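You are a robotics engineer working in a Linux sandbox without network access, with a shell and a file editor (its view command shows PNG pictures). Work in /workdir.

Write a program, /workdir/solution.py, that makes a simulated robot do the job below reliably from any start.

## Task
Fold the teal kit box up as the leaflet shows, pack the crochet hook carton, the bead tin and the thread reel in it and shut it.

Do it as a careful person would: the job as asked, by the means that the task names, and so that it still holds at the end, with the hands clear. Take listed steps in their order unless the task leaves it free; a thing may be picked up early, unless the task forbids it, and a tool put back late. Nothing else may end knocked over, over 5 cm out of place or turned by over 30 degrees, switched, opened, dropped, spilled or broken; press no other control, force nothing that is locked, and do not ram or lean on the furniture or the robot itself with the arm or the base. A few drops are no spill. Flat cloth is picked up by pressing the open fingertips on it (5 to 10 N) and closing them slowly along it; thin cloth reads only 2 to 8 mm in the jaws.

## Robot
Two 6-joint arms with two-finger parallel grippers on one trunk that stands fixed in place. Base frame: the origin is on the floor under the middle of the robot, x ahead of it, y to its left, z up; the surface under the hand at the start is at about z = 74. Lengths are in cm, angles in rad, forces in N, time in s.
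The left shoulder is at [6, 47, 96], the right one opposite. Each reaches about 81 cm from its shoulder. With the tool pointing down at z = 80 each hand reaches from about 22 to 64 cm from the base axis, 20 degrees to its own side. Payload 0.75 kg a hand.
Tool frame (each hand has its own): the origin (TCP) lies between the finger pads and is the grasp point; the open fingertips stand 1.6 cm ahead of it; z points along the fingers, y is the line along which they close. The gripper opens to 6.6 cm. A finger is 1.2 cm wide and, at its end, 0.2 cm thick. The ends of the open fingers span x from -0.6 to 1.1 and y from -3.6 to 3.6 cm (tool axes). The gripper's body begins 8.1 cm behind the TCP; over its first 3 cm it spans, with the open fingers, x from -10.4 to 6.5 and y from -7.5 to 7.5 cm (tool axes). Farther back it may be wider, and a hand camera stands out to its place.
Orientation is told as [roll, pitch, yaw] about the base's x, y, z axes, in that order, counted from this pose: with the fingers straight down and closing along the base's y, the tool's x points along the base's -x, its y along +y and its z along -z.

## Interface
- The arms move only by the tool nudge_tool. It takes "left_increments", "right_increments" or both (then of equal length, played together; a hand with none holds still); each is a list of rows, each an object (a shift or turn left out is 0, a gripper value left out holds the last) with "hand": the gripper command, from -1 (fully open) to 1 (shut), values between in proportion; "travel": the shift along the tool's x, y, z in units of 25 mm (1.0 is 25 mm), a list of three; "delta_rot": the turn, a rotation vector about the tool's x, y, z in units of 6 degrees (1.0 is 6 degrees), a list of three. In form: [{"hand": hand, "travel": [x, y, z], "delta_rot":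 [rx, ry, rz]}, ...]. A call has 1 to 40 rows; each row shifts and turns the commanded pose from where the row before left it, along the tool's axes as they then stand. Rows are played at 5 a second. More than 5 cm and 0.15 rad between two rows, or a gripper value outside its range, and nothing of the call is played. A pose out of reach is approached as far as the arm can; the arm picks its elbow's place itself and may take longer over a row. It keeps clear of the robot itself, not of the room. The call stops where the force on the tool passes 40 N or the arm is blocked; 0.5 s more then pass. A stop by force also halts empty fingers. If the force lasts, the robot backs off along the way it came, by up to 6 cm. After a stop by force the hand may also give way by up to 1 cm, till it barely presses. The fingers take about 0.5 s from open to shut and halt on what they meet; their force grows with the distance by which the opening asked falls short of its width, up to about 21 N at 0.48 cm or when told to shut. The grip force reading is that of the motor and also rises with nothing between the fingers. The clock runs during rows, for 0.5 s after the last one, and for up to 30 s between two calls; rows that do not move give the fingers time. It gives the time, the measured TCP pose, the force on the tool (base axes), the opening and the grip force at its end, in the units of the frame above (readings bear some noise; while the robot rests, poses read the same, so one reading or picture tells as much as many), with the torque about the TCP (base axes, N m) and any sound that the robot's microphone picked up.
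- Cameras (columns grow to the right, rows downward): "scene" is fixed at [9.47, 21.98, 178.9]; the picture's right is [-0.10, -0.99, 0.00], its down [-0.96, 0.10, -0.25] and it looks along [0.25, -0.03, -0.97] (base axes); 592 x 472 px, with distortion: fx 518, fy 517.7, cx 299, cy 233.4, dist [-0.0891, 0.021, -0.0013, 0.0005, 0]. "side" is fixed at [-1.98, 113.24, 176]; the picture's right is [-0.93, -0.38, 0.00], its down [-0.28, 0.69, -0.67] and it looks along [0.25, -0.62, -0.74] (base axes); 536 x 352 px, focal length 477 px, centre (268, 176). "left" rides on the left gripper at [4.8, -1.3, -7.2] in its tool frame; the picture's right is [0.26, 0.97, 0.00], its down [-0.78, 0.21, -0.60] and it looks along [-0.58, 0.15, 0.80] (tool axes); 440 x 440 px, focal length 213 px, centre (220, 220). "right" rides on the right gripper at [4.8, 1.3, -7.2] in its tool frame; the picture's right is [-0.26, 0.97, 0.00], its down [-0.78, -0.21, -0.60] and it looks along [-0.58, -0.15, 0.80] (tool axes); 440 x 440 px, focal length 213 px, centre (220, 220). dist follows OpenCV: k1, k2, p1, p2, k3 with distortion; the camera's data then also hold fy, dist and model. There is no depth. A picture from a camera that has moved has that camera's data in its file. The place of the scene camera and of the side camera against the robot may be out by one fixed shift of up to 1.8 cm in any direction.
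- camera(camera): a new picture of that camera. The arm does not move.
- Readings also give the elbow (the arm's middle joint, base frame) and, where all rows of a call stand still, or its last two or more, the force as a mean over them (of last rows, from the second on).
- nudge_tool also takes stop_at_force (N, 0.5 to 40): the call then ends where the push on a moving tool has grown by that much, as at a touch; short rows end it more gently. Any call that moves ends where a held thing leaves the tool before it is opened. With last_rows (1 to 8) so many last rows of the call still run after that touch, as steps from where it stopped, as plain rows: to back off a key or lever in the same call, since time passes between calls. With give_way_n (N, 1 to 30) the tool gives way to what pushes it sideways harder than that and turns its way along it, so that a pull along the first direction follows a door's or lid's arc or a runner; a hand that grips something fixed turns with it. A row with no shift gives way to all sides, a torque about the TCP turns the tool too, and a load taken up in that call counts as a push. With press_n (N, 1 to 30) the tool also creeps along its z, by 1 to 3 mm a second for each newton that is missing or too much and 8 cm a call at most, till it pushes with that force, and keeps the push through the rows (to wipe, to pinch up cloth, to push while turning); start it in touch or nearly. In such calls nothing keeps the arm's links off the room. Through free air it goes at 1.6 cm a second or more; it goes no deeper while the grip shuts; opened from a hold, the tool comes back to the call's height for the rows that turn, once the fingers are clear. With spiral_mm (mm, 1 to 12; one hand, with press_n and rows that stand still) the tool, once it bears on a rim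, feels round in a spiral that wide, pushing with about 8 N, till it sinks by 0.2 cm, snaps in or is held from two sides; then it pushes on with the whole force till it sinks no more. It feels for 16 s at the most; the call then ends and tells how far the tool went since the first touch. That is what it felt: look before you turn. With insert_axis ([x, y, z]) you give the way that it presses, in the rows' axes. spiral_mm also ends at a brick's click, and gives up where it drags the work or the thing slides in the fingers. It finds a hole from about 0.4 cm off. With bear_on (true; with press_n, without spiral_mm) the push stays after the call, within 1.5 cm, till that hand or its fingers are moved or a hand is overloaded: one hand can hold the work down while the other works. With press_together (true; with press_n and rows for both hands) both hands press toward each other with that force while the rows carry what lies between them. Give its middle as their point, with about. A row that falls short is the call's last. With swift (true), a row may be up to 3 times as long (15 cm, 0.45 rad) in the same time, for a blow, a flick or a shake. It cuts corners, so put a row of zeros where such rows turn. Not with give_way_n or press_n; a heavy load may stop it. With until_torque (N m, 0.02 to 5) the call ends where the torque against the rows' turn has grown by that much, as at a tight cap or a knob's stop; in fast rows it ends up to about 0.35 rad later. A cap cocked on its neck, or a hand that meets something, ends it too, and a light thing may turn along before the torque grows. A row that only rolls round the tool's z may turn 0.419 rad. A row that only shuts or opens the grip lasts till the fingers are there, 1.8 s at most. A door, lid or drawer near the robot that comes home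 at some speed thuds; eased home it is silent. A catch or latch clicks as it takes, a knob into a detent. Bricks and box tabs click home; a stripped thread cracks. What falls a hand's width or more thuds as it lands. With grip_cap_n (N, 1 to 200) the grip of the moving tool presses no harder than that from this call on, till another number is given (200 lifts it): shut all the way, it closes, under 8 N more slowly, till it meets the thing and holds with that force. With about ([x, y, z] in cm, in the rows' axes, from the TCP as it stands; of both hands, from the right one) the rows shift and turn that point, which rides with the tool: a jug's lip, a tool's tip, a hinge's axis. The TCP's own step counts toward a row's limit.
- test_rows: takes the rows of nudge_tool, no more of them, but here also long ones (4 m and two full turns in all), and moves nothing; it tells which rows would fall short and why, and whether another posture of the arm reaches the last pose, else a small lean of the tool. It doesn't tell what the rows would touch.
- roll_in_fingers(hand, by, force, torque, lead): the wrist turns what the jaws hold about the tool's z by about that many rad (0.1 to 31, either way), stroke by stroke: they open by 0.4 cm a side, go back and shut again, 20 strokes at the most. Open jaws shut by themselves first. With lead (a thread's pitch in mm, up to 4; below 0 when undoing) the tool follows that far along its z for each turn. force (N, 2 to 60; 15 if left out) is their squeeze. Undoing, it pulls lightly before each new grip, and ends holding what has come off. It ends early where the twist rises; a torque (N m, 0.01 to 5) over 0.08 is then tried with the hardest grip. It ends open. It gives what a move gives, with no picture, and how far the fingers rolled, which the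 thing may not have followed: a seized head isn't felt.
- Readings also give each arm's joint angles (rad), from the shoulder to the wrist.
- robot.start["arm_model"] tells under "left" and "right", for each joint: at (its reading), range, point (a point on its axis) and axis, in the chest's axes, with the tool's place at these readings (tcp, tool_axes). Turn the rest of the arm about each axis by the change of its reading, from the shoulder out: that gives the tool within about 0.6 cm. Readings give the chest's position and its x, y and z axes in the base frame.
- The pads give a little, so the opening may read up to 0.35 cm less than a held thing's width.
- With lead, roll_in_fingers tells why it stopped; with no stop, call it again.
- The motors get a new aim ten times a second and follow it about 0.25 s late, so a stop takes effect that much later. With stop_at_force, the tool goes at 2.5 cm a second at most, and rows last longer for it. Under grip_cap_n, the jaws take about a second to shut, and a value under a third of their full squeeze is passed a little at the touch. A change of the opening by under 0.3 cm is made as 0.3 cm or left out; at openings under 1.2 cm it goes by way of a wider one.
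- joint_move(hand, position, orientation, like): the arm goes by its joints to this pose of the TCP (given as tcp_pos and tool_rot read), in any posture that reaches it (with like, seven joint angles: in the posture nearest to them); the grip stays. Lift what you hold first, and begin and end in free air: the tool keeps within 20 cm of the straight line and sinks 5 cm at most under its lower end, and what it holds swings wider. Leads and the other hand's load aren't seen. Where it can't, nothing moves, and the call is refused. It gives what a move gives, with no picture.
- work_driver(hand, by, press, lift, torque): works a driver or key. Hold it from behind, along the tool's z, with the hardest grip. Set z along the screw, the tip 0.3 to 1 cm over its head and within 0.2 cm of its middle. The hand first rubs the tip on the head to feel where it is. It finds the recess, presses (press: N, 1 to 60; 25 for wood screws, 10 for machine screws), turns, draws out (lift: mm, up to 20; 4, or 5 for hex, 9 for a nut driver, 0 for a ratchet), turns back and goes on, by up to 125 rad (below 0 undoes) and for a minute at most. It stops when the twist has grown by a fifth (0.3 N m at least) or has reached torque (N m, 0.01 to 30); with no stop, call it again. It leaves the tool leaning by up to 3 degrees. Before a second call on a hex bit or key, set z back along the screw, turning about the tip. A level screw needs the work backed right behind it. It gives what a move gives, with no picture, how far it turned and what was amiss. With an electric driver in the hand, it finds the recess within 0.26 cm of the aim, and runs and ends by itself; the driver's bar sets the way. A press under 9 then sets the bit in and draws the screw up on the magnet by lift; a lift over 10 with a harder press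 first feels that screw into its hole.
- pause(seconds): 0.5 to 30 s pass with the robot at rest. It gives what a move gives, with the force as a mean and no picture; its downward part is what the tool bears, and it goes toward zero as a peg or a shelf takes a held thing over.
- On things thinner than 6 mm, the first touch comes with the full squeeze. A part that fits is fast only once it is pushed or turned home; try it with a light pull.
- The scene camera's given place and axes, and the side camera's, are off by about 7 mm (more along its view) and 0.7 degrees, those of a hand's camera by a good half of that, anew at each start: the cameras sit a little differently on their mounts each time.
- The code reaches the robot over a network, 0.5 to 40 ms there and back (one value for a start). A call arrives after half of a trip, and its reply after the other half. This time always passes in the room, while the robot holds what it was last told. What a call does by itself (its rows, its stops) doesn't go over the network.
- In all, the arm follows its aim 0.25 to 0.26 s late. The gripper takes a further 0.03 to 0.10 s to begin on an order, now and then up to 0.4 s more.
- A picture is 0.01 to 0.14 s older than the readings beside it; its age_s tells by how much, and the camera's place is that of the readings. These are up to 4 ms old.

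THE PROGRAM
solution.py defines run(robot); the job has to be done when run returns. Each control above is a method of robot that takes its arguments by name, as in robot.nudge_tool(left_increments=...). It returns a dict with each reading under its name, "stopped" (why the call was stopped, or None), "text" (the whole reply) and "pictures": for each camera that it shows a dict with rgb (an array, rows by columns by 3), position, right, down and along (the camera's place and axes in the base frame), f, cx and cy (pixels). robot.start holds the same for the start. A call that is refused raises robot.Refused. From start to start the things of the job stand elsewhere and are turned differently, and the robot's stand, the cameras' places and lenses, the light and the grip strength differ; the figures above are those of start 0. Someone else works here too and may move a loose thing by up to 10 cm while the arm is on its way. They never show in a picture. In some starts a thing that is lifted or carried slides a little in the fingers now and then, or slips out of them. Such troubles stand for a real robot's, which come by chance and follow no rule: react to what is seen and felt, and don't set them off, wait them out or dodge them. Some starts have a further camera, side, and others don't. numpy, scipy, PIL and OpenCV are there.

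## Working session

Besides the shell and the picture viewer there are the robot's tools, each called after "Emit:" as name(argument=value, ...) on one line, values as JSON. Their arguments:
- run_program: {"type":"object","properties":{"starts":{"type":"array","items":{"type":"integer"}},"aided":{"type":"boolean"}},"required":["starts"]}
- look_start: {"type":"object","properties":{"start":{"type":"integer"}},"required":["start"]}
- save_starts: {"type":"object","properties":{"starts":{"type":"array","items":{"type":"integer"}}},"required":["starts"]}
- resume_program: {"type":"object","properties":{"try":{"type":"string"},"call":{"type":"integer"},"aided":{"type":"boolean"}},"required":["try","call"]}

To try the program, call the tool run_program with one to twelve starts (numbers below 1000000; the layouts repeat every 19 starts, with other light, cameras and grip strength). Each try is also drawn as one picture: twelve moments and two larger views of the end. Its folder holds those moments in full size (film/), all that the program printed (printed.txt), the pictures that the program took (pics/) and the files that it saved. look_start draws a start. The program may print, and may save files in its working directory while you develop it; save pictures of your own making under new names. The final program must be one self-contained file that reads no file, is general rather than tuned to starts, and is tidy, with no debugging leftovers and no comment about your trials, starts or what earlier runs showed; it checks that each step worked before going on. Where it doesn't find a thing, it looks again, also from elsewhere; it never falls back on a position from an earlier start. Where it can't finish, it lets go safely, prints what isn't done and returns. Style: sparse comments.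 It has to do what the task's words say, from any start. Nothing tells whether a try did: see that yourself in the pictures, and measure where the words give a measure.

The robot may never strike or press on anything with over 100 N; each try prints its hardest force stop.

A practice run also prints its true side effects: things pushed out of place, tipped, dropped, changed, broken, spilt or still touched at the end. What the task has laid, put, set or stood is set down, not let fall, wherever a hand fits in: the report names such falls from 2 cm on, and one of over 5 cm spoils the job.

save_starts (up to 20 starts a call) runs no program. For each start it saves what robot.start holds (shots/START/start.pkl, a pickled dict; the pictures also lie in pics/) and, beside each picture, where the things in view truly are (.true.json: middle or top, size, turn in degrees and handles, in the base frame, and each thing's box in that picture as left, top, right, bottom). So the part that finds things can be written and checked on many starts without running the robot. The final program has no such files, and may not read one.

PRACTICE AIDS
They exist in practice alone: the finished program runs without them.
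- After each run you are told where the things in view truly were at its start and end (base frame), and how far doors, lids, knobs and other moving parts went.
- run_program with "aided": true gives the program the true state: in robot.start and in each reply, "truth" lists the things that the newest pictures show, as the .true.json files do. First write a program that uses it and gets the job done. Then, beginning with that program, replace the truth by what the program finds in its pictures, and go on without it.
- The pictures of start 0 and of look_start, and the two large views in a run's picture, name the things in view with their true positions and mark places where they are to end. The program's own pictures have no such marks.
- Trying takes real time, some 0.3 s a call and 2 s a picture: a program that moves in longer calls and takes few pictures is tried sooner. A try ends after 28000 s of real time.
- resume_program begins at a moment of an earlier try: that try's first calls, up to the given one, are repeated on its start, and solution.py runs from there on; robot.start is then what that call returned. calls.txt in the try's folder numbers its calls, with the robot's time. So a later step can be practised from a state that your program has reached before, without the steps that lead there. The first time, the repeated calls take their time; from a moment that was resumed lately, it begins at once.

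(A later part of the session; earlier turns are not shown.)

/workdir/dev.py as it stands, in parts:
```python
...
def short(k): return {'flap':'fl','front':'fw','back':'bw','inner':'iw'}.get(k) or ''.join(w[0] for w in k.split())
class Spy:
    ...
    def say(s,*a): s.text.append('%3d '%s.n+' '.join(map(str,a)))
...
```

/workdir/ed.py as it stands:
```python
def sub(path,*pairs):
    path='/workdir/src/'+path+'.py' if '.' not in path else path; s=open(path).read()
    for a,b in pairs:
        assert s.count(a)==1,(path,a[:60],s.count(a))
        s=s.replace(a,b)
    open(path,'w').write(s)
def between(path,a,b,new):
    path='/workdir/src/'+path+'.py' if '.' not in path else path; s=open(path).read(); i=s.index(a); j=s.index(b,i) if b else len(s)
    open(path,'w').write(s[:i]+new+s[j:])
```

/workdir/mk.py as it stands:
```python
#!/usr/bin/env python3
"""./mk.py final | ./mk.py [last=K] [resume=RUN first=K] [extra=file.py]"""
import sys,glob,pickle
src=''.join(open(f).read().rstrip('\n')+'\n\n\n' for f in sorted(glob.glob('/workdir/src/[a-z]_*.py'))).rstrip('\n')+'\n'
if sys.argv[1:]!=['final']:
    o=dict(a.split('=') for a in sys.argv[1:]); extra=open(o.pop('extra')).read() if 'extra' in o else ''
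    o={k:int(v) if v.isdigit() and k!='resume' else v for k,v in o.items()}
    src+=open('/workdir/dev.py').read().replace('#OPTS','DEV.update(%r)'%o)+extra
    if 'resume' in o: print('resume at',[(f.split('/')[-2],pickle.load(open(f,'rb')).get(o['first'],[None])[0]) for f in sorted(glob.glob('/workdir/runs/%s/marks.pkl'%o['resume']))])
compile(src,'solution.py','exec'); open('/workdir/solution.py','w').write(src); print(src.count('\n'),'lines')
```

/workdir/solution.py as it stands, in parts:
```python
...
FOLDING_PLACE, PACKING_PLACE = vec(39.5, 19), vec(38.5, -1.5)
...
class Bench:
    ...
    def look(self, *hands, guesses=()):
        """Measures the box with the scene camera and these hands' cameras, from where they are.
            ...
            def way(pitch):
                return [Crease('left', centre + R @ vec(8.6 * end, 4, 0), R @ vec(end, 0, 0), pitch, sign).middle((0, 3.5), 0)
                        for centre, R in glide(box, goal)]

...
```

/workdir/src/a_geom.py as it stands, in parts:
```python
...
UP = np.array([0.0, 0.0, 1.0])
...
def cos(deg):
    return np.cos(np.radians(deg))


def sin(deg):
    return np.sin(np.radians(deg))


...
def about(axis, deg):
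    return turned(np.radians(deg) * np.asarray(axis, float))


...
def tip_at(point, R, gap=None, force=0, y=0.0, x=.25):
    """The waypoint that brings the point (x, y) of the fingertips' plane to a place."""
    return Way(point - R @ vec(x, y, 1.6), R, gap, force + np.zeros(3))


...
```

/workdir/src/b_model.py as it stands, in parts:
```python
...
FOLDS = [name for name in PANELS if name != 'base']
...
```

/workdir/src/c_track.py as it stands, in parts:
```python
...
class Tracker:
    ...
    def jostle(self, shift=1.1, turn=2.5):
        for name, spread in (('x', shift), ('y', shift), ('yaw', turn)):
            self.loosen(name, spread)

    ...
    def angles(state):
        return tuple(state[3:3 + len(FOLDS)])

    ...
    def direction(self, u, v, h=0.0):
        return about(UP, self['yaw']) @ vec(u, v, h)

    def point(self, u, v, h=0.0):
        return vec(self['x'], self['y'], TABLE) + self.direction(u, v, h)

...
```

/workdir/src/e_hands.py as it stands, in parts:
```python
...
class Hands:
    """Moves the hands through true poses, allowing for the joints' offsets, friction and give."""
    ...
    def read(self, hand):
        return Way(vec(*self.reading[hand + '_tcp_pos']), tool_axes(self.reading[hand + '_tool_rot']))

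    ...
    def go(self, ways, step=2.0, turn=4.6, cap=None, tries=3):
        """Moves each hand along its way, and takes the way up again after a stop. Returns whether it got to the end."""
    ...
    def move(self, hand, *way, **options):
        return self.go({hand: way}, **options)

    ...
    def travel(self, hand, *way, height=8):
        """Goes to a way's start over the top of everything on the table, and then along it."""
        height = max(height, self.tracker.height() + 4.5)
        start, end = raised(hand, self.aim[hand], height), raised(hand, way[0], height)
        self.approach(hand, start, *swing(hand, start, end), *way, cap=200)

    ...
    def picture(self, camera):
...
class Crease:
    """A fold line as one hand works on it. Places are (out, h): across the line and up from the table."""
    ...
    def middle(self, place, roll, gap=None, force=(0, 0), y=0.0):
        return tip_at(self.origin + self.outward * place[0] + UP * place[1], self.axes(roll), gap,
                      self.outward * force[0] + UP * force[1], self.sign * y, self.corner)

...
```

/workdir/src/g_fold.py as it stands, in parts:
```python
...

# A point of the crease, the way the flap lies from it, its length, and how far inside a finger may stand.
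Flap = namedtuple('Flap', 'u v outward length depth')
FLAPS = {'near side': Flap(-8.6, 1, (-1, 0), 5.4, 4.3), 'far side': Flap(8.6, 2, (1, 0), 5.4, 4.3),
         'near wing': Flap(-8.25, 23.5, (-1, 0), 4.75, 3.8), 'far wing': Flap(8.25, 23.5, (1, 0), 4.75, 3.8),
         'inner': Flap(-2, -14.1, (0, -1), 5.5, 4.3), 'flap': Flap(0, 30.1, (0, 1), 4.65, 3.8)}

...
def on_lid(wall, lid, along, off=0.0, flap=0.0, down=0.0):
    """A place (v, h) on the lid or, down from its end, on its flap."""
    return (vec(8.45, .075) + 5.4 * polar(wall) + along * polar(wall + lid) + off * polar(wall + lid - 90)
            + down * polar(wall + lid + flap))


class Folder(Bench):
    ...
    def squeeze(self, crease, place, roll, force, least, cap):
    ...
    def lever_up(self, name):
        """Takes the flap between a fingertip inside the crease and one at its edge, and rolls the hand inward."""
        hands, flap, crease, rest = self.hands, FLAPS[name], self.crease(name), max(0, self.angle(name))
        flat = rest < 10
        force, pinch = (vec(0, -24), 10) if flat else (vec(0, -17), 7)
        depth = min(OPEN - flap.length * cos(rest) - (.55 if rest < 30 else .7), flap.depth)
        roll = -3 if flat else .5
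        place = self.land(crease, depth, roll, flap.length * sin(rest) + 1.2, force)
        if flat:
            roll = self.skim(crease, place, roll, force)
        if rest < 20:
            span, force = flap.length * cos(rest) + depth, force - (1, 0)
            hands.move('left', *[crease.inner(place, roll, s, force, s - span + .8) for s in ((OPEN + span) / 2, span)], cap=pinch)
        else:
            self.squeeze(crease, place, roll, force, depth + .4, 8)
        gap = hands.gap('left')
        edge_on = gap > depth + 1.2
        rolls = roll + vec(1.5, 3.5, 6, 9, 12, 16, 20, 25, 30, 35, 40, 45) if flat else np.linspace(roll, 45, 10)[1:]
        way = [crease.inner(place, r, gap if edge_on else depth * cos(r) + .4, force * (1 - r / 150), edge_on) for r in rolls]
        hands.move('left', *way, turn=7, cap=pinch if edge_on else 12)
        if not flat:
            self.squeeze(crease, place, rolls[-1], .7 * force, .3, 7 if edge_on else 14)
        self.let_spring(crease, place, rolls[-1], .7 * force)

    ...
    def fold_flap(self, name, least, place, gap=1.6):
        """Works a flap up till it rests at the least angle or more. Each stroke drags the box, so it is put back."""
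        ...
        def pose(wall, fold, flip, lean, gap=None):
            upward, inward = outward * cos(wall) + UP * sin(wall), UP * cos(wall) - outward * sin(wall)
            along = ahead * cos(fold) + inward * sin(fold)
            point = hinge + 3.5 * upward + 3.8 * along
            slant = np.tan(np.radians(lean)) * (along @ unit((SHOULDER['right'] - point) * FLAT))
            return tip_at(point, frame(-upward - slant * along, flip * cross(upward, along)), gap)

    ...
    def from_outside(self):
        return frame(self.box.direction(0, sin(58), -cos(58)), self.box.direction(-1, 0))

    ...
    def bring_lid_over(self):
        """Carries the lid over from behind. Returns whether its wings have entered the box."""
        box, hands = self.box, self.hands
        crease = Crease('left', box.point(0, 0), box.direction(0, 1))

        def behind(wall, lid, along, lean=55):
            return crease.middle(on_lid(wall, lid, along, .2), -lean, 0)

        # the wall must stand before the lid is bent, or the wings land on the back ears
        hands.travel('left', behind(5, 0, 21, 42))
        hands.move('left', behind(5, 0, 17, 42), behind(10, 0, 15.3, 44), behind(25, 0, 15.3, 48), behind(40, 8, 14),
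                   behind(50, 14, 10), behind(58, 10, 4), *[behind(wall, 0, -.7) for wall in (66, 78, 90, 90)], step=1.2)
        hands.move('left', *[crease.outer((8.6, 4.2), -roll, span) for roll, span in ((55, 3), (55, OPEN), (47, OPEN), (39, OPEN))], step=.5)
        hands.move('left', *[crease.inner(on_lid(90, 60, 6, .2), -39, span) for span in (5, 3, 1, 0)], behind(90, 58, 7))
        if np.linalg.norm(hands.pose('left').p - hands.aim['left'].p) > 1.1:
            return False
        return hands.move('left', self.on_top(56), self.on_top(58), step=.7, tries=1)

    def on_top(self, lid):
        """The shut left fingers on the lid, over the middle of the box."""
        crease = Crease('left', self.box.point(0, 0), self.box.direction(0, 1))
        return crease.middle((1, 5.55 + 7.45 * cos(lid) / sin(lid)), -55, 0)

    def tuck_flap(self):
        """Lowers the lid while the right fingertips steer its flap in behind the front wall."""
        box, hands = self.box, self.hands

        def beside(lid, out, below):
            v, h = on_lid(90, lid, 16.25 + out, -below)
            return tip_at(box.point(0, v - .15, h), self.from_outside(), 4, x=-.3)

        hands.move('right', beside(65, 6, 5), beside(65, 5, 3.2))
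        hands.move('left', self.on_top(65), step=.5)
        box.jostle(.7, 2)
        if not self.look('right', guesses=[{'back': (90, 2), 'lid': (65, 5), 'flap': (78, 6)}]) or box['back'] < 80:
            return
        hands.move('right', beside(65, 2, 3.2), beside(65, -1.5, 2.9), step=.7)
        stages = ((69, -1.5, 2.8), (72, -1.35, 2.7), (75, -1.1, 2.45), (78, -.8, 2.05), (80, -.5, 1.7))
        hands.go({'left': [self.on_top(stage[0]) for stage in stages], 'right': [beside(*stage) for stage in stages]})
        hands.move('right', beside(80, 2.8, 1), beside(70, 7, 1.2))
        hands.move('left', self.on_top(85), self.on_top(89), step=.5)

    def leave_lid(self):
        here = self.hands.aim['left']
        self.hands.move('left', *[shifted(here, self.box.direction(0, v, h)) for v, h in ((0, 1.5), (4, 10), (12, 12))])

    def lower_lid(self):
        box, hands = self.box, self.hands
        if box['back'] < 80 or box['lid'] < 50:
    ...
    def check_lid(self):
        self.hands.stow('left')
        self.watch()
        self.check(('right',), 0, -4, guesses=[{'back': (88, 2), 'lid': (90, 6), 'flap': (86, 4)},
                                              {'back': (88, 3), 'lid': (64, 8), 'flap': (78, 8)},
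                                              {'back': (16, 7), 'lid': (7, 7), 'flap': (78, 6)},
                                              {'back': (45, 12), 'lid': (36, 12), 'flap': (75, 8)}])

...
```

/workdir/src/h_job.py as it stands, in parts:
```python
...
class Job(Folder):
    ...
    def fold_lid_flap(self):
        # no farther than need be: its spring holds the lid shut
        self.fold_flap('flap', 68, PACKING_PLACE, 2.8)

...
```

```bash
cd /workdir && PYTHONPATH=. python3 - <<'E'
from ed import sub
s=open('src/g_fold.py').read()
a=s.index("        # the wall must stand before"); b=s.index("    def leave_lid(self):")
s=s[:a]+'''        # the wall must stand before the lid is bent, or the wings land on the back ears
        bent = np.clip(box['lid'], 18, 55)
        hands.travel('left', behind(5, 0, 21, 42))
        hands.move('left', behind(5, 0, 17, 42), behind(10, 0, 15.3, 44), behind(25, 0, 15.3, 48), behind(40, 8, 14),
                   behind(50, 14, 10), behind(58, 10, 4), *[behind(wall, 0, -.7) for wall in (66, 78, 88)], step=1.2)
        hands.move('left', behind(88, bent, .3), behind(89, bent + 5, 2), behind(90, min(bent + 18, 58), 4.5),
                   *[behind(90, max(bent, 52), 8)] * 2, step=.8)
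        if np.linalg.norm(hands.pose('left').p - hands.aim['left'].p) > 1.1:
            return False
        return hands.move('left', self.on_top(56), self.on_top(58), step=.7, tries=1)

    def on_top(self, lid, u=0, v=1):
        """The shut left fingers on the lid, over (u, v)."""
        crease = Crease('left', self.box.point(u, 0), self.box.direction(0, 1))
        return crease.middle((v, 5.55 + (8.45 - v) * cos(lid) / sin(lid)), -55, 0)

    def tuck_flap(self):
        """Lowers the lid while the right fingertips steer its flap in behind the front wall."""
        box, hands = self.box, self.hands

        def beside(lid, out, below):
            v, h = on_lid(90, lid, 16.25 + out, -below)
            return tip_at(box.point(0, v - .15, h), self.from_outside(), 4, x=-.3)

        hands.move('right', beside(65, 6, 5), beside(65, 5, 3.2))
        hands.move('left', self.on_top(65), step=.5)
        finger = box.point(0, 1)
        box.jostle(.7, 2)
        if not self.look('right', guesses=[{'back': (90, 2), 'lid': (65, 5), 'flap': (78, 6)}]) or box['back'] < 80:
            return
        # the finger goes straight down, as it would drag the box along if it slid
        u, v, _ = (finger - box.point(0, 0)) @ about(UP, box['yaw'])
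        hands.move('left', self.on_top(65, u, v), step=.5)
        hands.move('right', beside(65, 2, 3.2), beside(65, -1.5, 2.9), step=.7)
        stages = ((69, -1.5, 2.8), (72, -1.35, 2.7), (75, -1.1, 2.45), (78, -.8, 2.05), (80, -.5, 1.7))
        hands.go({'left': [self.on_top(stage[0], u, v) for stage in stages], 'right': [beside(*stage) for stage in stages]})
        hands.move('right', beside(80, 2.8, 1), beside(70, 7, 1.2))
        hands.move('left', self.on_top(85, u, v), self.on_top(89, u, v), step=.5)

'''+s[b:]
open('src/g_fold.py','w').write(s)
E
cat > x_jam.py <<'E'

def snap(self,tag):
    self.hands.picture('scene'); self.hands.picture('right'); SPY.say('SNAP',tag,' '.join('%s=%.1f'%(short(k),SPY.T[k]['now']) for k in FOLDS if k in SPY.T and SPY.T[k]['n']>=SPY.n-1),SPY.angles().split('box')[-1])
_mv=Hands.move
def mv(self,hand,*way,**o):
    if SPY.tag=='bring_lid_over' and len(way)==5:
        for part in (way[:1],way[1:2],way[2:3],way[3:]):
            r=_mv(self,hand,*part,**o); snap(SPY.job,'')
        return r
    r=_mv(self,hand,*way,**o)
    if SPY.tag in('bring_lid_over','tuck_flap'): snap(SPY.job,'')
    return r
Hands.move=mv
_shut=Job.shut
def shut(self):
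    try: _shut(self)
    except Setback:
        SPY.fails=getattr(SPY,'fails',0)+1
        if SPY.fails>1: raise KeyboardInterrupt
        raise
Job.STEPS=Job.STEPS[:12]+(('shut',shut),)
E
./mk.py 'resume=060_start48' first=12 extra=x_jam.py
```

```text
resume at [('060_start48', 617)]
1928 lines
```

Emit:
resume_program(try="060_start48", call=617, aided=true)

```text
start 48: the program ran to its end; ended at 1116 s after 87 calls; force stops 0; side effects: none; picture: runs/063_start48/film.png
truly, at the start (base frame, cm): teal kit box middle [47.3, 21.6, 74.1], turned 9.0 degrees; crochet hook carton middle [46.5, -18.3, 74.8], turned -16.0 degrees; teal kit box inside top [47.3, 21.7, 74.2], turned 9.0 degrees; bead tin middle [31.2, -8.3, 74.9], turned -99.0 degrees; thread reel middle [49.9, -4.6, 74.9], turned -127.0 degrees; teal kit box back wall middle [45.5, 32.6, 74.1], turned to -0.0 degrees (shut 90.0, open 0.0); teal kit box left back ear middle [34.4, 30.8, 74.1], turned to 0.0 degrees (shut 90.0, open 0.0); teal kit box left side middle [36.1, 19.8, 74.1], turned to -0.0 degrees (shut 90.0, open 0.0); teal kit box right back ear middle [56.7, 34.3, 74.1], turned to 0.0 degrees (shut 90.0, open 0.0); teal kit box right side middle [58.5, 23.4, 74.1], turned to -0.0 degrees (shut 90.0, open 0.0); teal kit box lid middle [43.8, 43.3, 74.1], turned to 0.0 degrees (shut 90.0, open 0.0); teal kit box front wall middle [49.1, 10.6, 74.1], turned to -0.0 degrees (shut 90.0, open 0.0); teal kit box left lid wing middle [33.5, 42.0, 74.1], turned to 0.0 degrees (shut 90.0, open 0.0); teal kit box left front ear middle [37.9, 8.8, 74.1], turned to -0.0 degrees (shut 90.0, open 0.0); teal kit box wall top middle [49.5, 7.7, 74.1], turned to -0.0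 degrees (shut 90.0, open 0.0); teal kit box right lid wing middle [54.0, 45.3, 74.1], turned to 0.0 degrees (shut 90.0, open 0.0)
truly, at the end (base frame, cm): teal kit box middle [38.4, -0.7, 74.1], turned 0.0 degrees; crochet hook carton middle [38.7, 2.5, 75.0], turned 0.0 degrees; teal kit box inside top [38.4, -0.6, 74.2], turned 0.0 degrees; bead tin middle [34.9, -2.9, 75.1], turned -124.0 degrees; thread reel middle [42.4, -3.2, 75.1], turned -174.0 degrees; teal kit box wall top middle [38.3, -9.0, 79.5], turned to 94.8 degrees (shut 90.0, open 0.0); teal kit box front wall middle [38.3, -9.2, 76.8], turned to 89.5 degrees (shut 90.0, open 0.0); teal kit box lid flap middle [38.3, -5.6, 88.0], turned to 89.8 degrees (shut 90.0, open 0.0); teal kit box inner wall middle [38.3, -8.7, 76.8], turned to 84.4 degrees (shut 90.0, open 0.0); teal kit box left front ear middle [32.6, -8.9, 76.8], turned to 89.6 degrees (shut 90.0, open 0.0); small bead cup middle [44.0, -68.5, 75.3], turned -90.0 degrees; teal kit box left lid wing middle [30.1, 0.5, 83.2], turned to 90.6 degrees (shut 90.0, open 0.0); teal kit box right lid wing middle [46.6, 0.4, 83.2], turned to 90.5 degrees (shut 90.0, open 0.0); teal kit box lid middle [38.4, 2.1, 84.6], turned to 57.0 degrees (shut 90.0, open 0.0); teal kit box left side middle [29.7, -0.7, 76.8], turned to 89.7 degrees (shut 90.0, open 0.0); teal kit box right side middle [46.9, -0.8, 76.8], turned to 91.2 degrees (shut 90.0, open 0.0)
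truly, parts that move: teal kit box back wall turns from 90 (shut) to 0 (open) degrees: -0 at the start, -0 to 90.5 on the way, 83.3 at the end; teal kit box left back ear turns from 90 (shut) to 0 (open) degrees: 0 at the start, 0 to 90.3 on the way, 89.3 at the end; teal kit box left side turns from 90 (shut) to 0 (open) degrees: -0 at the start, -0 to 89.8 on the way, 89.7 at the end; teal kit box right back ear turns from 90 (shut) to 0 (open) degrees: 0 at the start, 0 to 91.3 on the way, 89.6 at the end; teal kit box right side turns from 90 (shut) to 0 (open) degrees: -0 at the start, -0 to 91.2 on the way, 91.2 at the end; teal kit box lid turns from 90 (shut) to 0 (open) degrees: 0 at the start, 0 to 91.9 on the way, 57 at the end; teal kit box front wall turns from 90 (shut) to 0 (open) degrees: -0 at the start, -0 to 90.6 on the way, 89.5 at the end; teal kit box left lid wing turns from 90 (shut) to 0 (open) degrees: 0 at the start, 0 to 91.1 on the way, 90.6 at the end
resumed 060_start48 0.08
12@617 calls 704 193s

fw=90 t=95 iw=84 bw=83 l=57 fl=90 ns=90 nw=91 nfe=90 nbe=89 fs=91 fw=90 fbe=90 box [38.4, -0.7, 74.1] 0.0 t0
```

```bash
cd /workdir; grep -v "\. travel" runs/063_start48/trace.txt | grep -v "BLIND\|SNAP" | sed 's/fw=9[01][.0-9]* t=9[0-9.]* //; s/iw=8[0-9.]* //; s/ nfe=[0-9.]*//; s/ ffe=[0-9.]*//' | cut -c1-200 | tail -n +7 | head -50
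```

```text
625   SEE sl q0.09 0.00 2 c367 (38.6 -1.2 -0) d(0.28 -0.28 -0.3) bw 9~2[6] l 10~2[15] fl 82~1[81] 
625 bring_lid_over
627   . bring_lid_over  L34 (0.37 9.02 4.46) g0.00/25 F[-8, 7, 5] bw=89 l=20 ns=90 nbe=90 fs=91 fw=90 fbe=91 box [38.3, -0.9, 74.1] 0.0 t0
630   . bring_lid_over  L2 (0.07 9.09 5.29) g0.00/25 F[8, -5, -8] bw=88 l=20 nw=91 nbe=90 fs=91 fw=90 fbe=91 box [38.3, -0.8, 74.1] 0.0 t0
633   . bring_lid_over  L3 (0.21 8.31 7.02) g0.00/25 F[0, 2, -8] bw=90 l=23 nw=91 nbe=90 fs=91 fw=90 fbe=91 box [38.3, -0.8, 74.1] 0.0 t0
636   . bring_lid_over  L4 (0.27 6.44 8.69) g0.00/25 F[1, 2, -7] bw=90 l=36 fl=81 nw=91 nbe=90 fw=90 fbe=91 box [38.3, -0.8, 74.1] 0.0 t0
639   . bring_lid_over  L6 (0.28 2.46 10.20) g0.00/26 F[-7, 9, 4] bw=90 l=53 fl=81 nw=91 nbe=90 fw=90 fbe=91 box [38.3, -0.8, 74.1] 0.0 t0
642   . bring_lid_over  L3 (0.30 1.16 9.97) g0.00/25 F[-7, 8, 5] bw=90 l=60 fl=81 nw=91 fs=91 fw=90 fbe=91 box [38.3, -0.8, 74.1] 0.0 t0
645   .   R8 (-0.16 -10.90 7.21) g4.00/0 F[9, 6, -8] bw=90 l=60 fl=81 nw=91 fs=91 fw=90 fbe=91 box [38.4, -0.8, 74.1] 0.0 t0
645 tuck_flap
646   . tuck_flap  R5 (0.06 -12.50 11.10) g4.00/0 F[-2, -2, -7] bw=90 l=60 fl=81 nw=91 nbe=90 fs=91 fw=90 fbe=91 box [38.4, -0.8, 74.1] 0.0 t0
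649   . tuck_flap  L3 (0.27 1.04 8.88) g0.00/26 F[-4, 4, 5] bw=90 l=66 fl=81 nw=91 nbe=90 fs=91 fw=90 fbe=91 box [38.4, -0.8, 74.1] 0.0 t0
653   SEE sr q0.09 0.10 5 c432 (38.6 -0.9 -1) d(0.17 -0.10 -0.7) bw 88~1[90] l 72~1[66] fl 78~2[81] 
654   . tuck_flap  L1 (0.23 0.83 8.79) g0.00/26 F[-4, 2, 0] bw=90 l=67 fl=81 nw=91 nbe=90 fs=91 fw=90 fbe=91 box [38.4, -0.8, 74.1] 0.0 t0
657   . tuck_flap  R11 (0.17 -6.55 8.50) g4.00/0 F[-9, -8, 6] bw=90 l=67 fl=117 nw=91 fs=91 fw=90 fbe=91 box [38.4, -0.8, 74.1] 0.0 t0
660   . tuck_flap  L5 (0.37 0.86 6.69) g0.00/26 F[-6, 8, 6] R5 (0.23 -7.57 6.07) g4.00/0 F[2, 3, 4] bw=87 l=85 fl=95 nw=91 fs=91 fw=90 fbe=90 box [38.4, -0.8, 74.1] 0.0 t0
661   . tuck_flap  R5 (0.06 -14.16 12.00) g4.00/0 F[9, 5, -7] t=95 bw=87 l=85 fl=92 ns=90 nw=91 nbe=90 fs=91 fw=90 fbe=90 box [38.4, -0.8, 74.1] 0.0 t0
664   . tuck_flap  L4 (0.39 0.87 5.49) g0.00/25 F[-8, 6, 6] t=95 bw=89 l=92 fl=89 ns=90 nw=91 nbe=90 fs=91 fw=90 fbe=90 box [38.4, -0.8, 74.1] 0.0 t0
667   .   L11 (-0.01 12.72 17.20) g0.00/26 F[10, -5, -5] bw=83 l=56 fl=90 nw=91 nbe=89 fw=90 fbe=90 box [38.3, -0.8, 74.1] 0.0 t0
671   SEE sr q0.12 0.00 37 c240 (38.6 -0.8 -0) d(0.28 0.01 -0.3) bw 83~2[83] l 58~2[56] fl 89~3[90] 
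671   SEE sr q0.10 0.00 7 c209 (38.6 -0.8 -1) d(0.28 0.04 -0.6) bw 84~2[83] l 56~3[56] fl 90~4[90] 
671   SEE sr q0.11 0.00 15 c218 (38.6 -1.0 -1) d(0.28 -0.24 -0.6) bw 77~3[83] l 63~4[56] fl 84~3[90] 
672   .   L3 (-10.13 45.29 21.99) g6.60/0 F[-1, 0, 5] l=56 fl=90 ns=90 nw=91 fs=91 fw=90 box [38.3, -0.8, 74.1] 0.0 t0
673   .   R3 (0.02 -35.05 16.09) g6.60/0 F[-11, 2, 2] l=56 fl=90 ns=90 nw=91 fs=91 fw=90 box [38.3, -0.8, 74.1] 0.0 t0
675   SEE sr q0.12 0.00 35 c242 (38.6 -0.8 -1) d(0.31 0.04 -0.7) bw 84~2[83] l 59~2[56] fl 89~3[90] 
675   SEE sr q0.10 0.00 6 c210 (38.6 -0.8 -1) d(0.29 0.04 -0.5) bw 84~2[83] l 56~3[56] fl 90~4[90] 
675   SEE sr q0.10 0.00 15 c219 (38.6 -1.0 -1) d(0.27 -0.25 -0.6) bw 77~4[83] l 64~4[56] fl 85~3[90] 
678   .   L6 (0.12 1.26 9.78) g0.00/26 F[-3, 1, 5] bw=85 l=66 fl=90 nw=91 nbe=89 fw=90 fbe=90 box [38.3, -0.8, 74.1] 0.0 t0
678 tuck_flap
679   . tuck_flap  R3 (-0.07 -12.70 10.96) g4.00/0 F[-2, -2, -8] bw=85 l=66 fl=90 nw=91 nbe=89 fs=91 fw=90 fbe=90 box [38.3, -0.8, 74.1] 0.0 t0
682   . tuck_flap  L2 (0.05 1.31 8.52) g0.00/26 F[-9, 6, 6] bw=86 l=72 fl=90 nw=91 nbe=89 fs=91 fw=90 fbe=90 box [38.3, -0.8, 74.1] 0.0 t0
686   SEE sr q0.10 0.11 13 c432 (38.5 -0.8 -1) d(0.24 -0.00 -0.8) bw 86~1[86] l 75~1[72] fl 89~3[90] 
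687   . tuck_flap  L1 (0.51 1.23 8.92) g0.00/26 F[-10, 6, 4] bw=86 l=70 fl=90 nw=91 nbe=89 fs=91 fw=90 fbe=90 box [38.3, -0.8, 74.1] 0.0 t0
690   . tuck_flap  R11 (-0.13 -6.74 8.53) g4.00/0 F[-9, -9, 4] bw=86 l=70 fl=105 nw=91 fs=91 fw=90 fbe=90 box [38.3, -0.8, 74.1] 0.0 t0
693   . tuck_flap  L5 (0.77 1.08 7.25) g0.00/26 F[-3, 2, 5] R5 (-0.10 -7.71 6.10) g4.00/0 F[3, 4, 4] bw=87 l=81 fl=94 nw=91 fs=91 fw=90 fbe=90 box [38.4, -0.8, 74.1] 0.0 t0
694   . tuck_flap  R5 (-0.22 -14.11 11.71) g4.00/0 F[10, 6, -6] t=95 bw=87 l=81 fl=93 ns=90 nw=91 nbe=90 fs=91 fw=90 fbe=90 box [38.4, -0.8, 74.1] -1.0 t0
697   . tuck_flap  L4 (0.75 1.14 5.88) g0.00/25 F[-9, 6, 6] t=95 bw=88 l=90 fl=89 ns=90 nw=91 nbe=90 fs=91 fw=90 fbe=90 box [38.4, -0.8, 74.1] -1.0 t0
700   .   L11 (0.26 13.15 17.58) g0.00/26 F[9, -6, -6] bw=83 l=57 fl=90 nw=91 nbe=89 fw=90 fbe=90 box [38.4, -0.7, 74.1] 0.0 t0
701   MISS left [ 0.34  0.15 -0.7 ] 1.1
704   SEE sr q0.12 0.00 35 c237 (38.6 -0.8 -1) d(0.23 -0.06 -0.6) bw 83~2[83] l 58~2[57] fl 89~3[90] 
704   SEE sr q0.11 0.00 6 c207 (38.6 -0.7 -1) d(0.20 -0.00 -0.9) bw 85~2[83] l 57~2[57] fl 89~3[90] 
704   SEE sr q0.10 0.00 16 c216 (38.6 -1.0 -1) d(0.19 -0.26 -0.7) bw 78~3[83] l 63~4[57] fl 85~3[90] 
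704 -- calls 87 bw=83 l=57 fl=90 ns=90 nw=91 nbe=89 fs=91 fw=90 fbe=90 box [38.4, -0.7, 74.1] 0.0 t0
```

```bash
cd /workdir && for r in 056_start37 056_start21 056_start28 060_start48 060_start40; do echo $r; awk '/== 9/,/== 10/' runs/$r/trace.txt | tac | awk '/^[0-9]+ lever_up/{print; exit} {print}' | tac | grep -v "\. travel" | sed 's/ fw=9.* fl=/ fl=/; s/ ns=.*//' | cut -c1-120 | head -12; done
```

```text
056_start37
521 lever_up flap
523   . lever_up  L8 (-0.03 31.98 0.06) g6.53/0 F[6, 0, 25] fl=22 nw=93 nfe=90 nbe=89 fw=93 fbe=89 box [40.1, -2.1, 74.1
524   . lever_up  L2 (-0.04 31.51 0.08) g5.65/9 F[-9, 10, 24] fl=22 nw=93 nfe=90 nbe=89 fs=90 fw=93 fbe=89 box [40.1, -2
525   . lever_up  L9 (-0.01 30.03 1.69) g4.38/0 F[-3, 14, 22] t=94 bw=-1 l=1 fl=83
526   . lever_up  L4 (0.00 28.94 1.14) g2.75/0 F[-3, 12, 25] t=94 bw=-1 l=1 fl=111
527   . lever_up  L4 (-0.12 28.36 0.54) g1.01/0 F[-6, 17, 26] t=94 bw=-1 fl=146
528   . lever_up  L4 (-0.15 28.46 0.63) g0.67/8 F[-1, -1, 6] t=94 bw=-1 fl=148
529   . lever_up  L3 (-0.16 28.40 0.54) g0.70/26 F[11, -2, 32] t=94 bw=-1 fl=149
530   . lever_up  L14 (-0.09 31.74 7.26) g6.61/0 F[-3, 1, -8] fl=84 nw=93 nfe=90 nbe=89 fw=93 fbe=89 box [40.4, -2.5, 74
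533   SEE slr q0.02 0.00 6 (40.3 -2.8 3) d(0.03 -0.15 -0.2) fl 83~1[84] 
533 -- calls 51 fl=84
533 == 10 raise the back wall
056_start21
473 lever_up flap
475   . lever_up  L8 (-0.28 32.08 0.15) g6.60/0 F[0, 0, 18] fl=20 nw=92 nfe=90 nbe=91 fw=94 fbe=88 box [41.4, -1.9, 74.1
476   . lever_up  L2 (-0.31 31.64 0.14) g5.68/7 F[-7, 7, 21] fl=21 nw=92 nfe=90 nbe=91 fw=94 fbe=88 box [41.3, -1.8, 74.
477   . lever_up  L9 (-0.31 30.28 1.90) g4.07/4 F[-6, 12, 17] fl=82 nw=92 nfe=90 nbe=91 fs=90 fw=94 fbe=88 box [41.6, -2
478   . lever_up  L4 (-0.43 29.30 1.01) g2.39/0 F[-10, 17, 26] fl=110
479   . lever_up  L4 (-0.44 28.63 0.41) g0.62/0 F[-10, 18, 24] t=94 fl=145
480   . lever_up  L4 (-0.36 28.48 0.62) g0.14/17 F[1, -3, 7] fl=136
481   . lever_up  L3 (-0.30 28.41 0.32) g0.39/2 F[8, -1, 27] fl=142
482   . lever_up  L14 (-0.13 31.82 7.00) g6.60/0 F[0, 0, -7] fl=80 nw=92 nfe=90 nbe=90 fw=94 fbe=88 box [41.8, -3.1, 74.
485   SEE slr q0.04 0.00 6 (40.5 -3.1 3) d(-0.02 -0.11 -0.1) fl 81~2[80] 
485 -- calls 32 fl=80
485 == 10 raise the back wall
056_start28
605 lever_up flap
607   . lever_up  L9 (-0.23 31.53 0.13) g6.60/0 F[5, -3, 16] t=94 fl=39
608   . lever_up  L4 (-0.29 31.01 0.15) g5.12/1 F[-7, 4, 15] t=94 fl=48
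609   . lever_up  L4 (-0.31 30.36 0.12) g3.78/0 F[-8, 6, 18] t=94 fl=66
610   . lever_up  L4 (-0.29 29.69 0.11) g2.36/0 F[-10, 6, 16] t=94 fl=84
611   . lever_up  L9 (-0.14 28.69 0.75) g1.58/0 F[-10, 14, 20] t=94 fl=132
612   . lever_up  L4 (-0.01 28.26 0.48) g0.87/13 F[-13, 19, 27] t=94 fl=153
613   . lever_up  L14 (0.34 31.47 7.61) g6.60/0 F[-1, 0, -7] fl=80 nw=94 nfe=90 nbe=90 fw=94 fbe=89 box [41.8, -3.1, 74.
616   SEE slr q0.03 0.00 3 (41.2 -3.6 3) d(0.02 -0.09 -0.1) fl 78~1[80] 
616 -- calls 53 fl=80
616 == 10 raise the back wall
060_start48
527 lever_up flap
529   . lever_up  L8 (-0.08 31.94 0.14) g6.39/0 F[0, 1, 23] 
530   . lever_up  L2 (-0.11 31.60 0.15) g5.64/9 F[-6, 5, 20] 
531   . lever_up  L9 (-0.09 30.30 1.79) g4.56/0 F[-3, 2, 3]  >> stopped in row 9 (left hand): the held thing left the to
532   . lever_up  L3 (-0.14 30.28 1.75) g4.51/0 F[14, -3, 19] 
533   . lever_up  L4 (-0.38 29.37 1.15) g2.75/0 F[-8, 16, 24] 
534   . lever_up  L4 (-0.43 28.76 0.57) g1.00/0 F[-9, 16, 26] 
535   . lever_up  L4 (-0.39 28.64 0.46) g0.65/8 F[-11, 19, 29] 
536   . lever_up  L14 (-0.30 28.77 1.06) g2.33/0 F[-8, 8, 7]  >> stopped in row 2 (left hand): the force on the tool pas
537   . lever_up  L15 (-0.04 31.86 6.80) g6.60/0 F[1, -1, -8] 
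540   SEE slr q0.03 0.00 6 c581 (40.1 -2.7 2) fl 76~1 
540 slide_box [38.5, -1.5] 2.6
060_start40
517 lever_up flap
519   . lever_up  L10 (-0.19 31.18 0.15) g6.59/0 F[7, -2, 17] 
520   . lever_up  L4 (-0.23 30.57 0.15) g5.25/0 F[-7, 6, 19] 
521   . lever_up  L4 (-0.24 29.95 0.13) g3.90/0 F[-2, 4, 20] 
522   . lever_up  L4 (-0.22 29.29 0.13) g2.59/0 F[-6, 6, 21] 
523   . lever_up  L9 (-0.17 28.46 0.77) g1.73/0 F[-9, 15, 24] 
524   . lever_up  L4 (-0.15 28.11 0.49) g0.90/18 F[-13, 19, 29] 
525   . lever_up  L14 (0.01 31.24 7.21) g6.59/0 F[-1, -1, -8] 
528   SEE slr q0.05 0.00 2 c305 (40.3 -2.2 2) fl 81~1 
528 -- calls 43 
528 == 10 raise the back wall
```

```bash
cd /workdir && PYTHONPATH=. python3 - <<'E'
from ed import sub
sub('src/g_fold.py',("""# A point of the crease, the way the flap lies from it, its length, and how far inside a finger may stand.
Flap = namedtuple('Flap', 'u v outward length depth')""","""# A point of the crease, the way the flap lies from it, its length, how far inside a finger may stand,
# and how tightly the jaws may close on it.
Flap = namedtuple('Flap', 'u v outward length depth tightest', defaults=[.3])"""),
("Flap(0, 30.1, (0, 1), 4.65, 3.8)","Flap(0, 30.1, (0, 1), 4.65, 3.8, 1.3)"),
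("self.squeeze(crease, place, rolls[-1], .7 * force, .3, 7","self.squeeze(crease, place, rolls[-1], .7 * force, flap.tightest, 7"),
("'lid': (65, 5), 'flap': (78, 6)","'lid': (65, 4), 'flap': (74, 7)"),
("'lid': (64, 8), 'flap': (78, 8)","'lid': (60, 8), 'flap': (75, 8)"),
("'lid': (7, 7), 'flap': (78, 6)","'lid': (7, 7), 'flap': (74, 7)"),
("'lid': (36, 12), 'flap': (75, 8)","'lid': (36, 12), 'flap': (74, 8)"))
sub('src/h_job.py',("self.fold_flap('flap', 68, PACKING_PLACE, 2.8)","self.fold_flap('flap', 64, PACKING_PLACE, 2.8)"))
E
./mk.py && python3 mock.py 3 7 2>&1 | tail -8 | cut -c1-200; rm -f log.pkl marks.pkl trace.txt looks.pkl; awk '/== 1 /,/== 2/' runs/060_start45/trace.txt | grep -v "\. travel" | cut -c1-150 | head -40
```

```text
1908 lines
== start 3
rc(36 -20)>(51 -20)s0.1t0 rt(30 -11)>(34 -26)s0.1t0 rr(38 -9)>(58 -24)s0.0t10 0@0 1@36 2@64 3@142 4@153 5@156 6@187 7@224 8@240 9@331 10@372 11@389 12@433 calls 443 6s


== start 7
rc(50 -17)>(51 -19)s0.1t0 rt(37 -11)>(36 -26)s0.1t0 rr(51 -6)>(58 -24)s-0.1t20 0@0 1@34 2@62 3@137 4@148 5@151 6@182 7@219 8@235 9@326 10@367 11@384 12@428 calls 438 6s


 35 == 1 make room
 35 find_things
 36   THINGS s tin [ 37.  -10.6] h90  reel [50.6 -6.4] h56  carton [ 50.  -17.2] h13 
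 36 carry right carton Spot(xy=array([ 51., -19.]), heading=90)
 38   THINGS r carton [ 50.5 -17.2] h13 
 40   . carry  R3 (3.52 -36.04 0.62) g4.61/0 F[1, 2, 5] 
 41   . carry  R1 (3.51 -36.06 0.57) g2.52/11 F[0, 0, 6] 
 42   . carry  R19 (3.84 -37.93 2.86) g2.50/10 F[-8, -5, 1] 
 43   . carry  R4 (3.93 -37.94 1.11) g2.50/10 F[-5, -2, 10] 
 44   . carry  R1 (3.94 -37.94 0.62) g3.62/0 F[0, 1, 4] 
 45   . carry  R5 (4.00 -38.00 7.48) g3.62/0 F[1, 0, -6] 
 45 carry right tin Spot(xy=array([ 36., -26.]), heading=0)
 47   THINGS r tin [ 37.1 -10.6] h180 
 49   . carry  R3 (-9.57 -28.73 0.56) g6.61/0 F[0, 0, 5] 
 50   . carry  R1 (-9.49 -28.80 0.39) g4.79/10 F[1, 2, 5] 
 51   . carry  R12 (-11.67 -43.97 2.66) g4.79/10 F[1, 1, 5] 
 52   . carry  R4 (-11.62 -43.93 0.39) g4.79/10 F[1, 1, 5] 
 53   . carry  R1 (-11.59 -43.90 0.29) g5.89/0 F[1, 2, 4] 
 54   . carry  R5 (-11.32 -43.92 7.51) g5.89/0 F[-1, 0, -8] 
 54 carry right reel Spot(xy=array([ 58., -24.]), heading=0)
 56   THINGS r reel [50.8 -6.3] h90 
 58   . carry  R3 (4.29 -25.46 0.35) g6.17/0 F[-12, -11, 4] 
 59   . carry  R1 (4.49 -25.44 0.33) g0.00/6 F[-8, -7, 3] 
 60   . carry  R1 (4.52 -25.46 0.33) g5.17/0 F[-10, -9, 3] 
 61   . carry  R5 (4.66 -25.54 7.26) g5.17/0 F[0, 1, -7] 
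 61 SETBACK carry the reel did not stay in the grip
 62   .   L3 (-14.15 27.42 23.11) g6.61/0 F[2, 2, -4] 
 63   .   R3 (4.76 -25.71 8.21) g6.57/0 F[0, 0, -7] 
 63 find_things
 65   THINGS s tin [ 35.8 -25.9] h124  reel [41.4 -9.8] h180  carton [ 50.9 -19.3] h90 
 65 carry right reel Spot(xy=array([ 58., -24.]), heading=0)
 67   THINGS r reel [41.7 -9.8] h135 
 69   . carry  R3 (-4.88 -28.37 0.44) g6.17/0 F[-1, -1, 4] 
 70   . carry  R1 (-4.79 -28.35 0.39) g4.10/11 F[0, 0, 4] 
 71   . carry  R16 (10.13 -43.43 2.40) g4.10/10 F[-14, -5, 3] 
 72   . carry  R4 (10.67 -43.31 0.52) g4.10/11 F[-5, -2, 4] 
 73   . carry  R1 (10.67 -43.40 0.40) g5.20/0 F[-9, -4, 5] 
 74   . carry  R5 (10.86 -43.28 7.78) g5.20/0 F[0, 0, -7] 
 74 -- calls 39 
 74 == 2 fold the sides
```

Emit:
run_program(starts=[52,53,54,55,56,42,44,57,58,59,60,67], aided=true)

```text
start 52: the program ran to its end; ended at 387 s after 228 calls; force stops 1, the hardest at 40 N; side effects: none; picture: runs/064_start52/film.png
truly, at the start (base frame, cm): teal kit box middle [34.4, 15.1, 74.1], turned 21.0 degrees; crochet hook carton middle [45.4, -18.5, 74.8], turned 8.0 degrees; teal kit box inside top [34.4, 15.2, 74.2], turned 21.0 degrees; bead tin middle [26.7, -6.0, 74.9], turned -105.0 degrees; thread reel middle [49.6, -8.3, 74.9], turned -97.0 degrees; teal kit box back wall middle [30.3, 25.4, 74.1], turned to -0.0 degrees (shut 90.0, open 0.0); teal kit box right side middle [45.0, 19.2, 74.1], turned to -0.0 degrees (shut 90.0, open 0.0); teal kit box right back ear middle [40.9, 29.5, 74.1], turned to 0.0 degrees (shut 90.0, open 0.0); teal kit box front wall middle [38.5, 4.7, 74.1], turned to -0.0 degrees (shut 90.0, open 0.0); teal kit box left side middle [23.9, 10.9,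 74.1], turned to 0.0 degrees (shut 90.0, open 0.0); teal kit box right front ear middle [49.0, 8.8, 74.1], turned to -0.0 degrees (shut 90.0, open 0.0); teal kit box left back ear middle [19.9, 21.3, 74.1], turned to 0.0 degrees (shut 90.0, open 0.0); teal kit box lid middle [26.4, 35.5, 74.1], turned to -0.0 degrees (shut 90.0, open 0.0); teal kit box wall top middle [39.6, 1.9, 74.1], turned to -0.0 degrees (shut 90.0, open 0.0); teal kit box right lid wing middle [35.9, 39.6, 74.1], turned to 0.0 degrees (shut 90.0, open 0.0); teal kit box left front ear middle [28.0, 0.5, 74.1], turned to -0.0 degrees (shut 90.0, open 0.0)
truly, at the end (base frame, cm): teal kit box middle [40.9, 20.2, 74.1], turned -7.0 degrees; crochet hook carton middle [50.6, -21.2, 74.8], turned 90.0 degrees; teal kit box inside top [40.9, 20.3, 74.2], turned -7.0 degrees; bead tin middle [33.6, -26.2, 74.9], turned -59.0 degrees; thread reel middle [58.0, -24.4, 74.9], turned -120.0 degrees; teal kit box left lid wing middle [33.3, 43.7, 74.1], turned to 0.3 degrees (shut 90.0, open 0.0); teal kit box left back ear middle [32.2, 32.1, 76.8], turned to -29.3 degrees (shut 90.0, open 0.0); teal kit box lid middle [43.5, 42.0, 74.1], turned to 0.0 degrees (shut 90.0, open 0.0); teal kit box lid flap middle [44.8, 52.3, 74.1], turned to 0.0 degrees (shut 90.0, open 0.0); teal kit box back wall middle [42.2, 31.3, 74.1], turned to -0.0 degrees (shut 90.0, open 0.0); teal kit box left side middle [32.3, 21.3, 76.8], turned to 89.6 degrees (shut 90.0, open 0.0); teal kit box right back ear middle [52.1, 29.7, 76.7], turned to -28.2 degrees (shut 90.0, open 0.0); teal kit box right lid wing middle [53.9, 41.1, 74.1], turned to 0.2 degrees (shut 90.0, open 0.0); small bead cup middle [44.0, -68.5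, 75.3], turned -90.0 degrees; teal kit box right side middle [49.5, 19.2, 76.8], turned to 88.6 degrees (shut 90.0, open 0.0); teal kit box left front ear middle [29.6, 10.7, 76.8], turned to -29.3 degrees (shut 90.0, open 0.0)
truly, parts that move: teal kit box back wall turns from 90 (shut) to 0 (open) degrees: -0 at the start, -0.5 to 0.2 on the way, -0 at the end; teal kit box right side turns from 90 (shut) to 0 (open) degrees: -0 at the start, -0 to 157.6 on the way, 88.6 at the end; teal kit box right back ear turns from 90 (shut) to 0 (open) degrees: 0 at the start, -58.6 to 0.2 on the way, -28.2 at the end; teal kit box front wall turns from 90 (shut) to 0 (open) degrees: -0 at the start, -0.2 to 0.9 on the way, -0 at the end; teal kit box left side turns from 90 (shut) to 0 (open) degrees: 0 at the start, 0 to 157.6 on the way, 89.6 at the end; teal kit box right front ear turns from 90 (shut) to 0 (open) degrees: -0 at the start, -58.6 to -0 on the way, -27.9 at the end; teal kit box left back ear turns from 90 (shut) to 0 (open) degrees: 0 at the start, -59.2 to 0.2 on the way, -29.3 at the end; teal kit box lid turns from 90 (shut) to 0 (open) degrees: -0 at the start, -0.2 to 0.1 on the way, 0 at the end
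Stopped, as there is no room to set the things aside. Not done: make room in front, fold the front ears, lock the front wall, fold the back ears, fold the wings, fold the flap, raise the back wall, pack the things, shut the lid.
0@0 1@36 2@64 3@162 4@211 calls 228 585s

t=1 iw=73 ns=90 nfe=-29 nbe=-29 fs=89 ffe=-28 fbe=-28 box [40.9, 20.2, 74.1] -7.0 t0

start 53: the program ran to its end; ended at 1219 s after 722 calls; force stops 2, the hardest at 40 N; side effects: none; picture: runs/064_start53/film.png
truly, at the start (base frame, cm): teal kit box middle [43.2, 16.1, 74.1], turned 18.0 degrees; crochet hook carton middle [42.6, -19.0, 74.8], turned 20.0 degrees; teal kit box inside top [43.2, 16.2, 74.2], turned 18.0 degrees; bead tin middle [29.5, 0.0, 74.9], turned -104.0 degrees; thread reel middle [38.6, -8.1, 74.9], turned -57.0 degrees; teal kit box left side middle [32.5, 12.5, 74.1], turned to -0.0 degrees (shut 90.0, open 0.0); teal kit box left back ear middle [29.0, 23.1, 74.1], turned to 0.0 degrees (shut 90.0, open 0.0); teal kit box left front ear middle [36.0, 2.0, 74.1], turned to -0.0 degrees (shut 90.0, open 0.0); teal kit box back wall middle [39.7, 26.7, 74.1], turned to -0.0 degrees (shut 90.0, open 0.0); teal kit box front wall middle [46.7, 5.5, 74.1], turned to -0.0 degrees (shut 90.0, open 0.0); teal kit box wall top middle [47.6, 2.7, 74.1], turned to -0.0 degrees (shut 90.0, open 0.0); teal kit box inner wall middle [48.5, -0.1, 74.1], turned to -0.0 degrees (shut 90.0, open 0.0); teal kit box left lid wing middle [26.3, 34.0, 74.1], turned to 0.0 degrees (shut 90.0, open 0.0); teal kit box right side middle [53.9, 19.7, 74.1], turned to -0.0 degrees (shut 90.0, open 0.0); teal kit box lid middle [36.3, 36.9, 74.1], turned to 0.0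 degrees (shut 90.0, open 0.0); teal kit box right back ear middle [50.4, 30.2, 74.1], turned to 0.0 degrees (shut 90.0, open 0.0)
truly, at the end (base frame, cm): teal kit box middle [40.1, 1.4, 74.1], turned 0.0 degrees; crochet hook carton middle [40.3, 5.2, 75.0], turned 0.0 degrees; teal kit box inside top [40.1, 1.5, 74.2], turned 0.0 degrees; bead tin middle [36.5, -0.8, 75.1], turned -127.0 degrees; thread reel middle [43.8, -0.8, 75.1], turned -147.0 degrees; small bead cup middle [49.0, -68.5, 75.3], turned -90.0 degrees; teal kit box left back ear middle [34.4, 9.7, 76.8], turned to 89.3 degrees (shut 90.0, open 0.0); teal kit box back wall middle [40.1, 10.2, 76.8], turned to 83.1 degrees (shut 90.0, open 0.0); teal kit box lid flap middle [40.1, -4.0, 89.6], turned to 52.2 degrees (shut 90.0, open 0.0); teal kit box lid middle [40.1, 4.4, 84.7], turned to 56.2 degrees (shut 90.0, open 0.0); cone seat middle [45.0, -78.0, 75.1], turned -90.0 degrees; teal kit box wall top middle [40.1, -6.8, 79.5], turned to 94.9 degrees (shut 90.0, open 0.0); teal kit box right back ear middle [45.8, 9.7, 76.8], turned to 89.4 degrees (shut 90.0, open 0.0); teal kit box left front ear middle [34.4, -6.8, 76.8], turned to 89.6 degrees (shut 90.0, open 0.0); teal kit box left lid wing middle [32.1, 2.7, 83.4], turned to 98.1 degrees (shut 90.0, open 0.0); teal kit box front wall middle [40.1, -7.1, 76.8], turned to 89.5 degrees (shut 90.0, open 0.0)
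truly, parts that move: teal kit box left side turns from 90 (shut) to 0 (open) degrees: -0 at the start, -0 to 151.8 on the way, 89.7 at the end; teal kit box left back ear turns from 90 (shut) to 0 (open) degrees: 0 at the start, -34.2 to 93.8 on the way, 89.3 at the end; teal kit box left front ear turns from 90 (shut) to 0 (open) degrees: -0 at the start, -34.2 to 159.6 on the way, 89.6 at the end; teal kit box back wall turns from 90 (shut) to 0 (open) degrees: -0 at the start, -13.6 to 90.5 on the way, 83.1 at the end; teal kit box front wall turns from 90 (shut) to 0 (open) degrees: -0 at the start, -0.2 to 90.6 on the way, 89.5 at the end; teal kit box wall top turns from 90 (shut) to 0 (open) degrees: -0 at the start, -0.1 to 96.6 on the way, 94.9 at the end; teal kit box inner wall turns from 90 (shut) to 0 (open) degrees: -0 at the start, -0.2 to 125.7 on the way, 84.3 at the end; teal kit box left lid wing turns from 90 (shut) to 0 (open) degrees: 0 at the start, 0 to 166 on the way, 98.1 at the end
Stopped, as the lid does not stay shut. Not done: shut the lid.
0@0 1@35 2@63 3@194 4@247 5@250 6@281 7@309 8@325 9@479 10@540 11@557 12@601 calls 722 2009s

fw=90 t=95 iw=84 bw=83 l=56 fl=52 ns=90 nw=98 nfe=90 nbe=89 fs=90 fw=90 ffe=90 fbe=89 box [40.1, 1.4, 74.1] 0.0 t0

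start 54: the program ran to its end; ended at 1256 s after 710 calls; force stops 1, the hardest at 40 N; side effects: none; picture: runs/064_start54/film.png
truly, at the start (base frame, cm): teal kit box middle [47.1, 24.0, 74.1], turned -21.0 degrees; crochet hook carton middle [38.8, -11.5, 74.8], turned -11.0 degrees; teal kit box inside top [47.2, 24.1, 74.2], turned -21.0 degrees; bead tin middle [30.9, -1.8, 74.9], turned -125.0 degrees; thread reel middle [54.5, -2.9, 74.9], turned -121.0 degrees; teal kit box left front ear middle [32.6, 17.7, 74.1], turned to -0.0 degrees (shut 90.0, open 0.0); teal kit box left side middle [36.6, 28.1, 74.1], turned to -0.0 degrees (shut 90.0, open 0.0); teal kit box front wall middle [43.1, 13.6, 74.1], turned to -0.0 degrees (shut 90.0, open 0.0); teal kit box wall top middle [42.1, 10.9, 74.1], turned to -0.0 degrees (shut 90.0, open 0.0); teal kit box inner wall middle [41.0, 8.2, 74.1], turned to -0.0 degrees (shut 90.0, open 0.0); teal kit box left back ear middle [40.6, 38.4, 74.1], turned to 0.0 degrees (shut 90.0, open 0.0); teal kit box right front ear middle [53.6, 9.6, 74.1], turned to -0.0 degrees (shut 90.0, open 0.0); teal kit box back wall middle [51.2, 34.4, 74.1], turned to -0.0 degrees (shut 90.0, open 0.0); teal kit box right side middle [57.7, 20.0, 74.1], turned to -0.0 degrees (shut 90.0, open 0.0); teal kit box right back ear middle [61.7, 30.3, 74.1], turned to 0.0 degrees (shut 90.0, open 0.0); teal kit box left lid wing middle [45.5, 48.6, 74.1], turned to 0.0 degrees (shut 90.0, open 0.0)
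truly, at the end (base frame, cm): teal kit box middle [41.4, 1.8, 74.1], turned -4.0 degrees; crochet hook carton middle [41.8, 4.8, 75.0], turned -4.0 degrees; teal kit box inside top [41.5, 1.9, 74.2], turned -4.0 degrees; bead tin middle [37.8, -0.6, 75.1], turned -175.0 degrees; thread reel middle [45.3, -1.2, 75.1], turned 164.0 degrees; cone seat middle [45.0, -73.0, 75.1], turned -90.0 degrees; teal kit box left back ear middle [36.3, 10.4, 76.8], turned to 89.3 degrees (shut 90.0, open 0.0); lime thread cone middle [54.0, -72.0, 79.9], turned -90.0 degrees; teal kit box back wall middle [42.1, 10.5, 76.8], turned to 82.6 degrees (shut 90.0, open 0.0); teal kit box wall top middle [40.8, -6.5, 79.5], turned to 94.8 degrees (shut 90.0, open 0.0); teal kit box lid flap middle [41.1, -3.0, 89.4], turned to 71.2 degrees (shut 90.0, open 0.0); teal kit box left lid wing middle [33.4, 3.8, 83.6], turned to 92.9 degrees (shut 90.0, open 0.0); teal kit box lid middle [41.7, 5.0, 85.0], turned to 54.7 degrees (shut 90.0, open 0.0); teal kit box left front ear middle [35.2, -6.0, 76.8], turned to 89.6 degrees (shut 90.0, open 0.0); teal kit box front wall middle [40.8, -6.7, 76.8], turned to 89.5 degrees (shut 90.0, open 0.0); teal kit box inner wall middle [40.9, -6.2, 76.8], turned to 84.4 degrees (shut 90.0, open 0.0)
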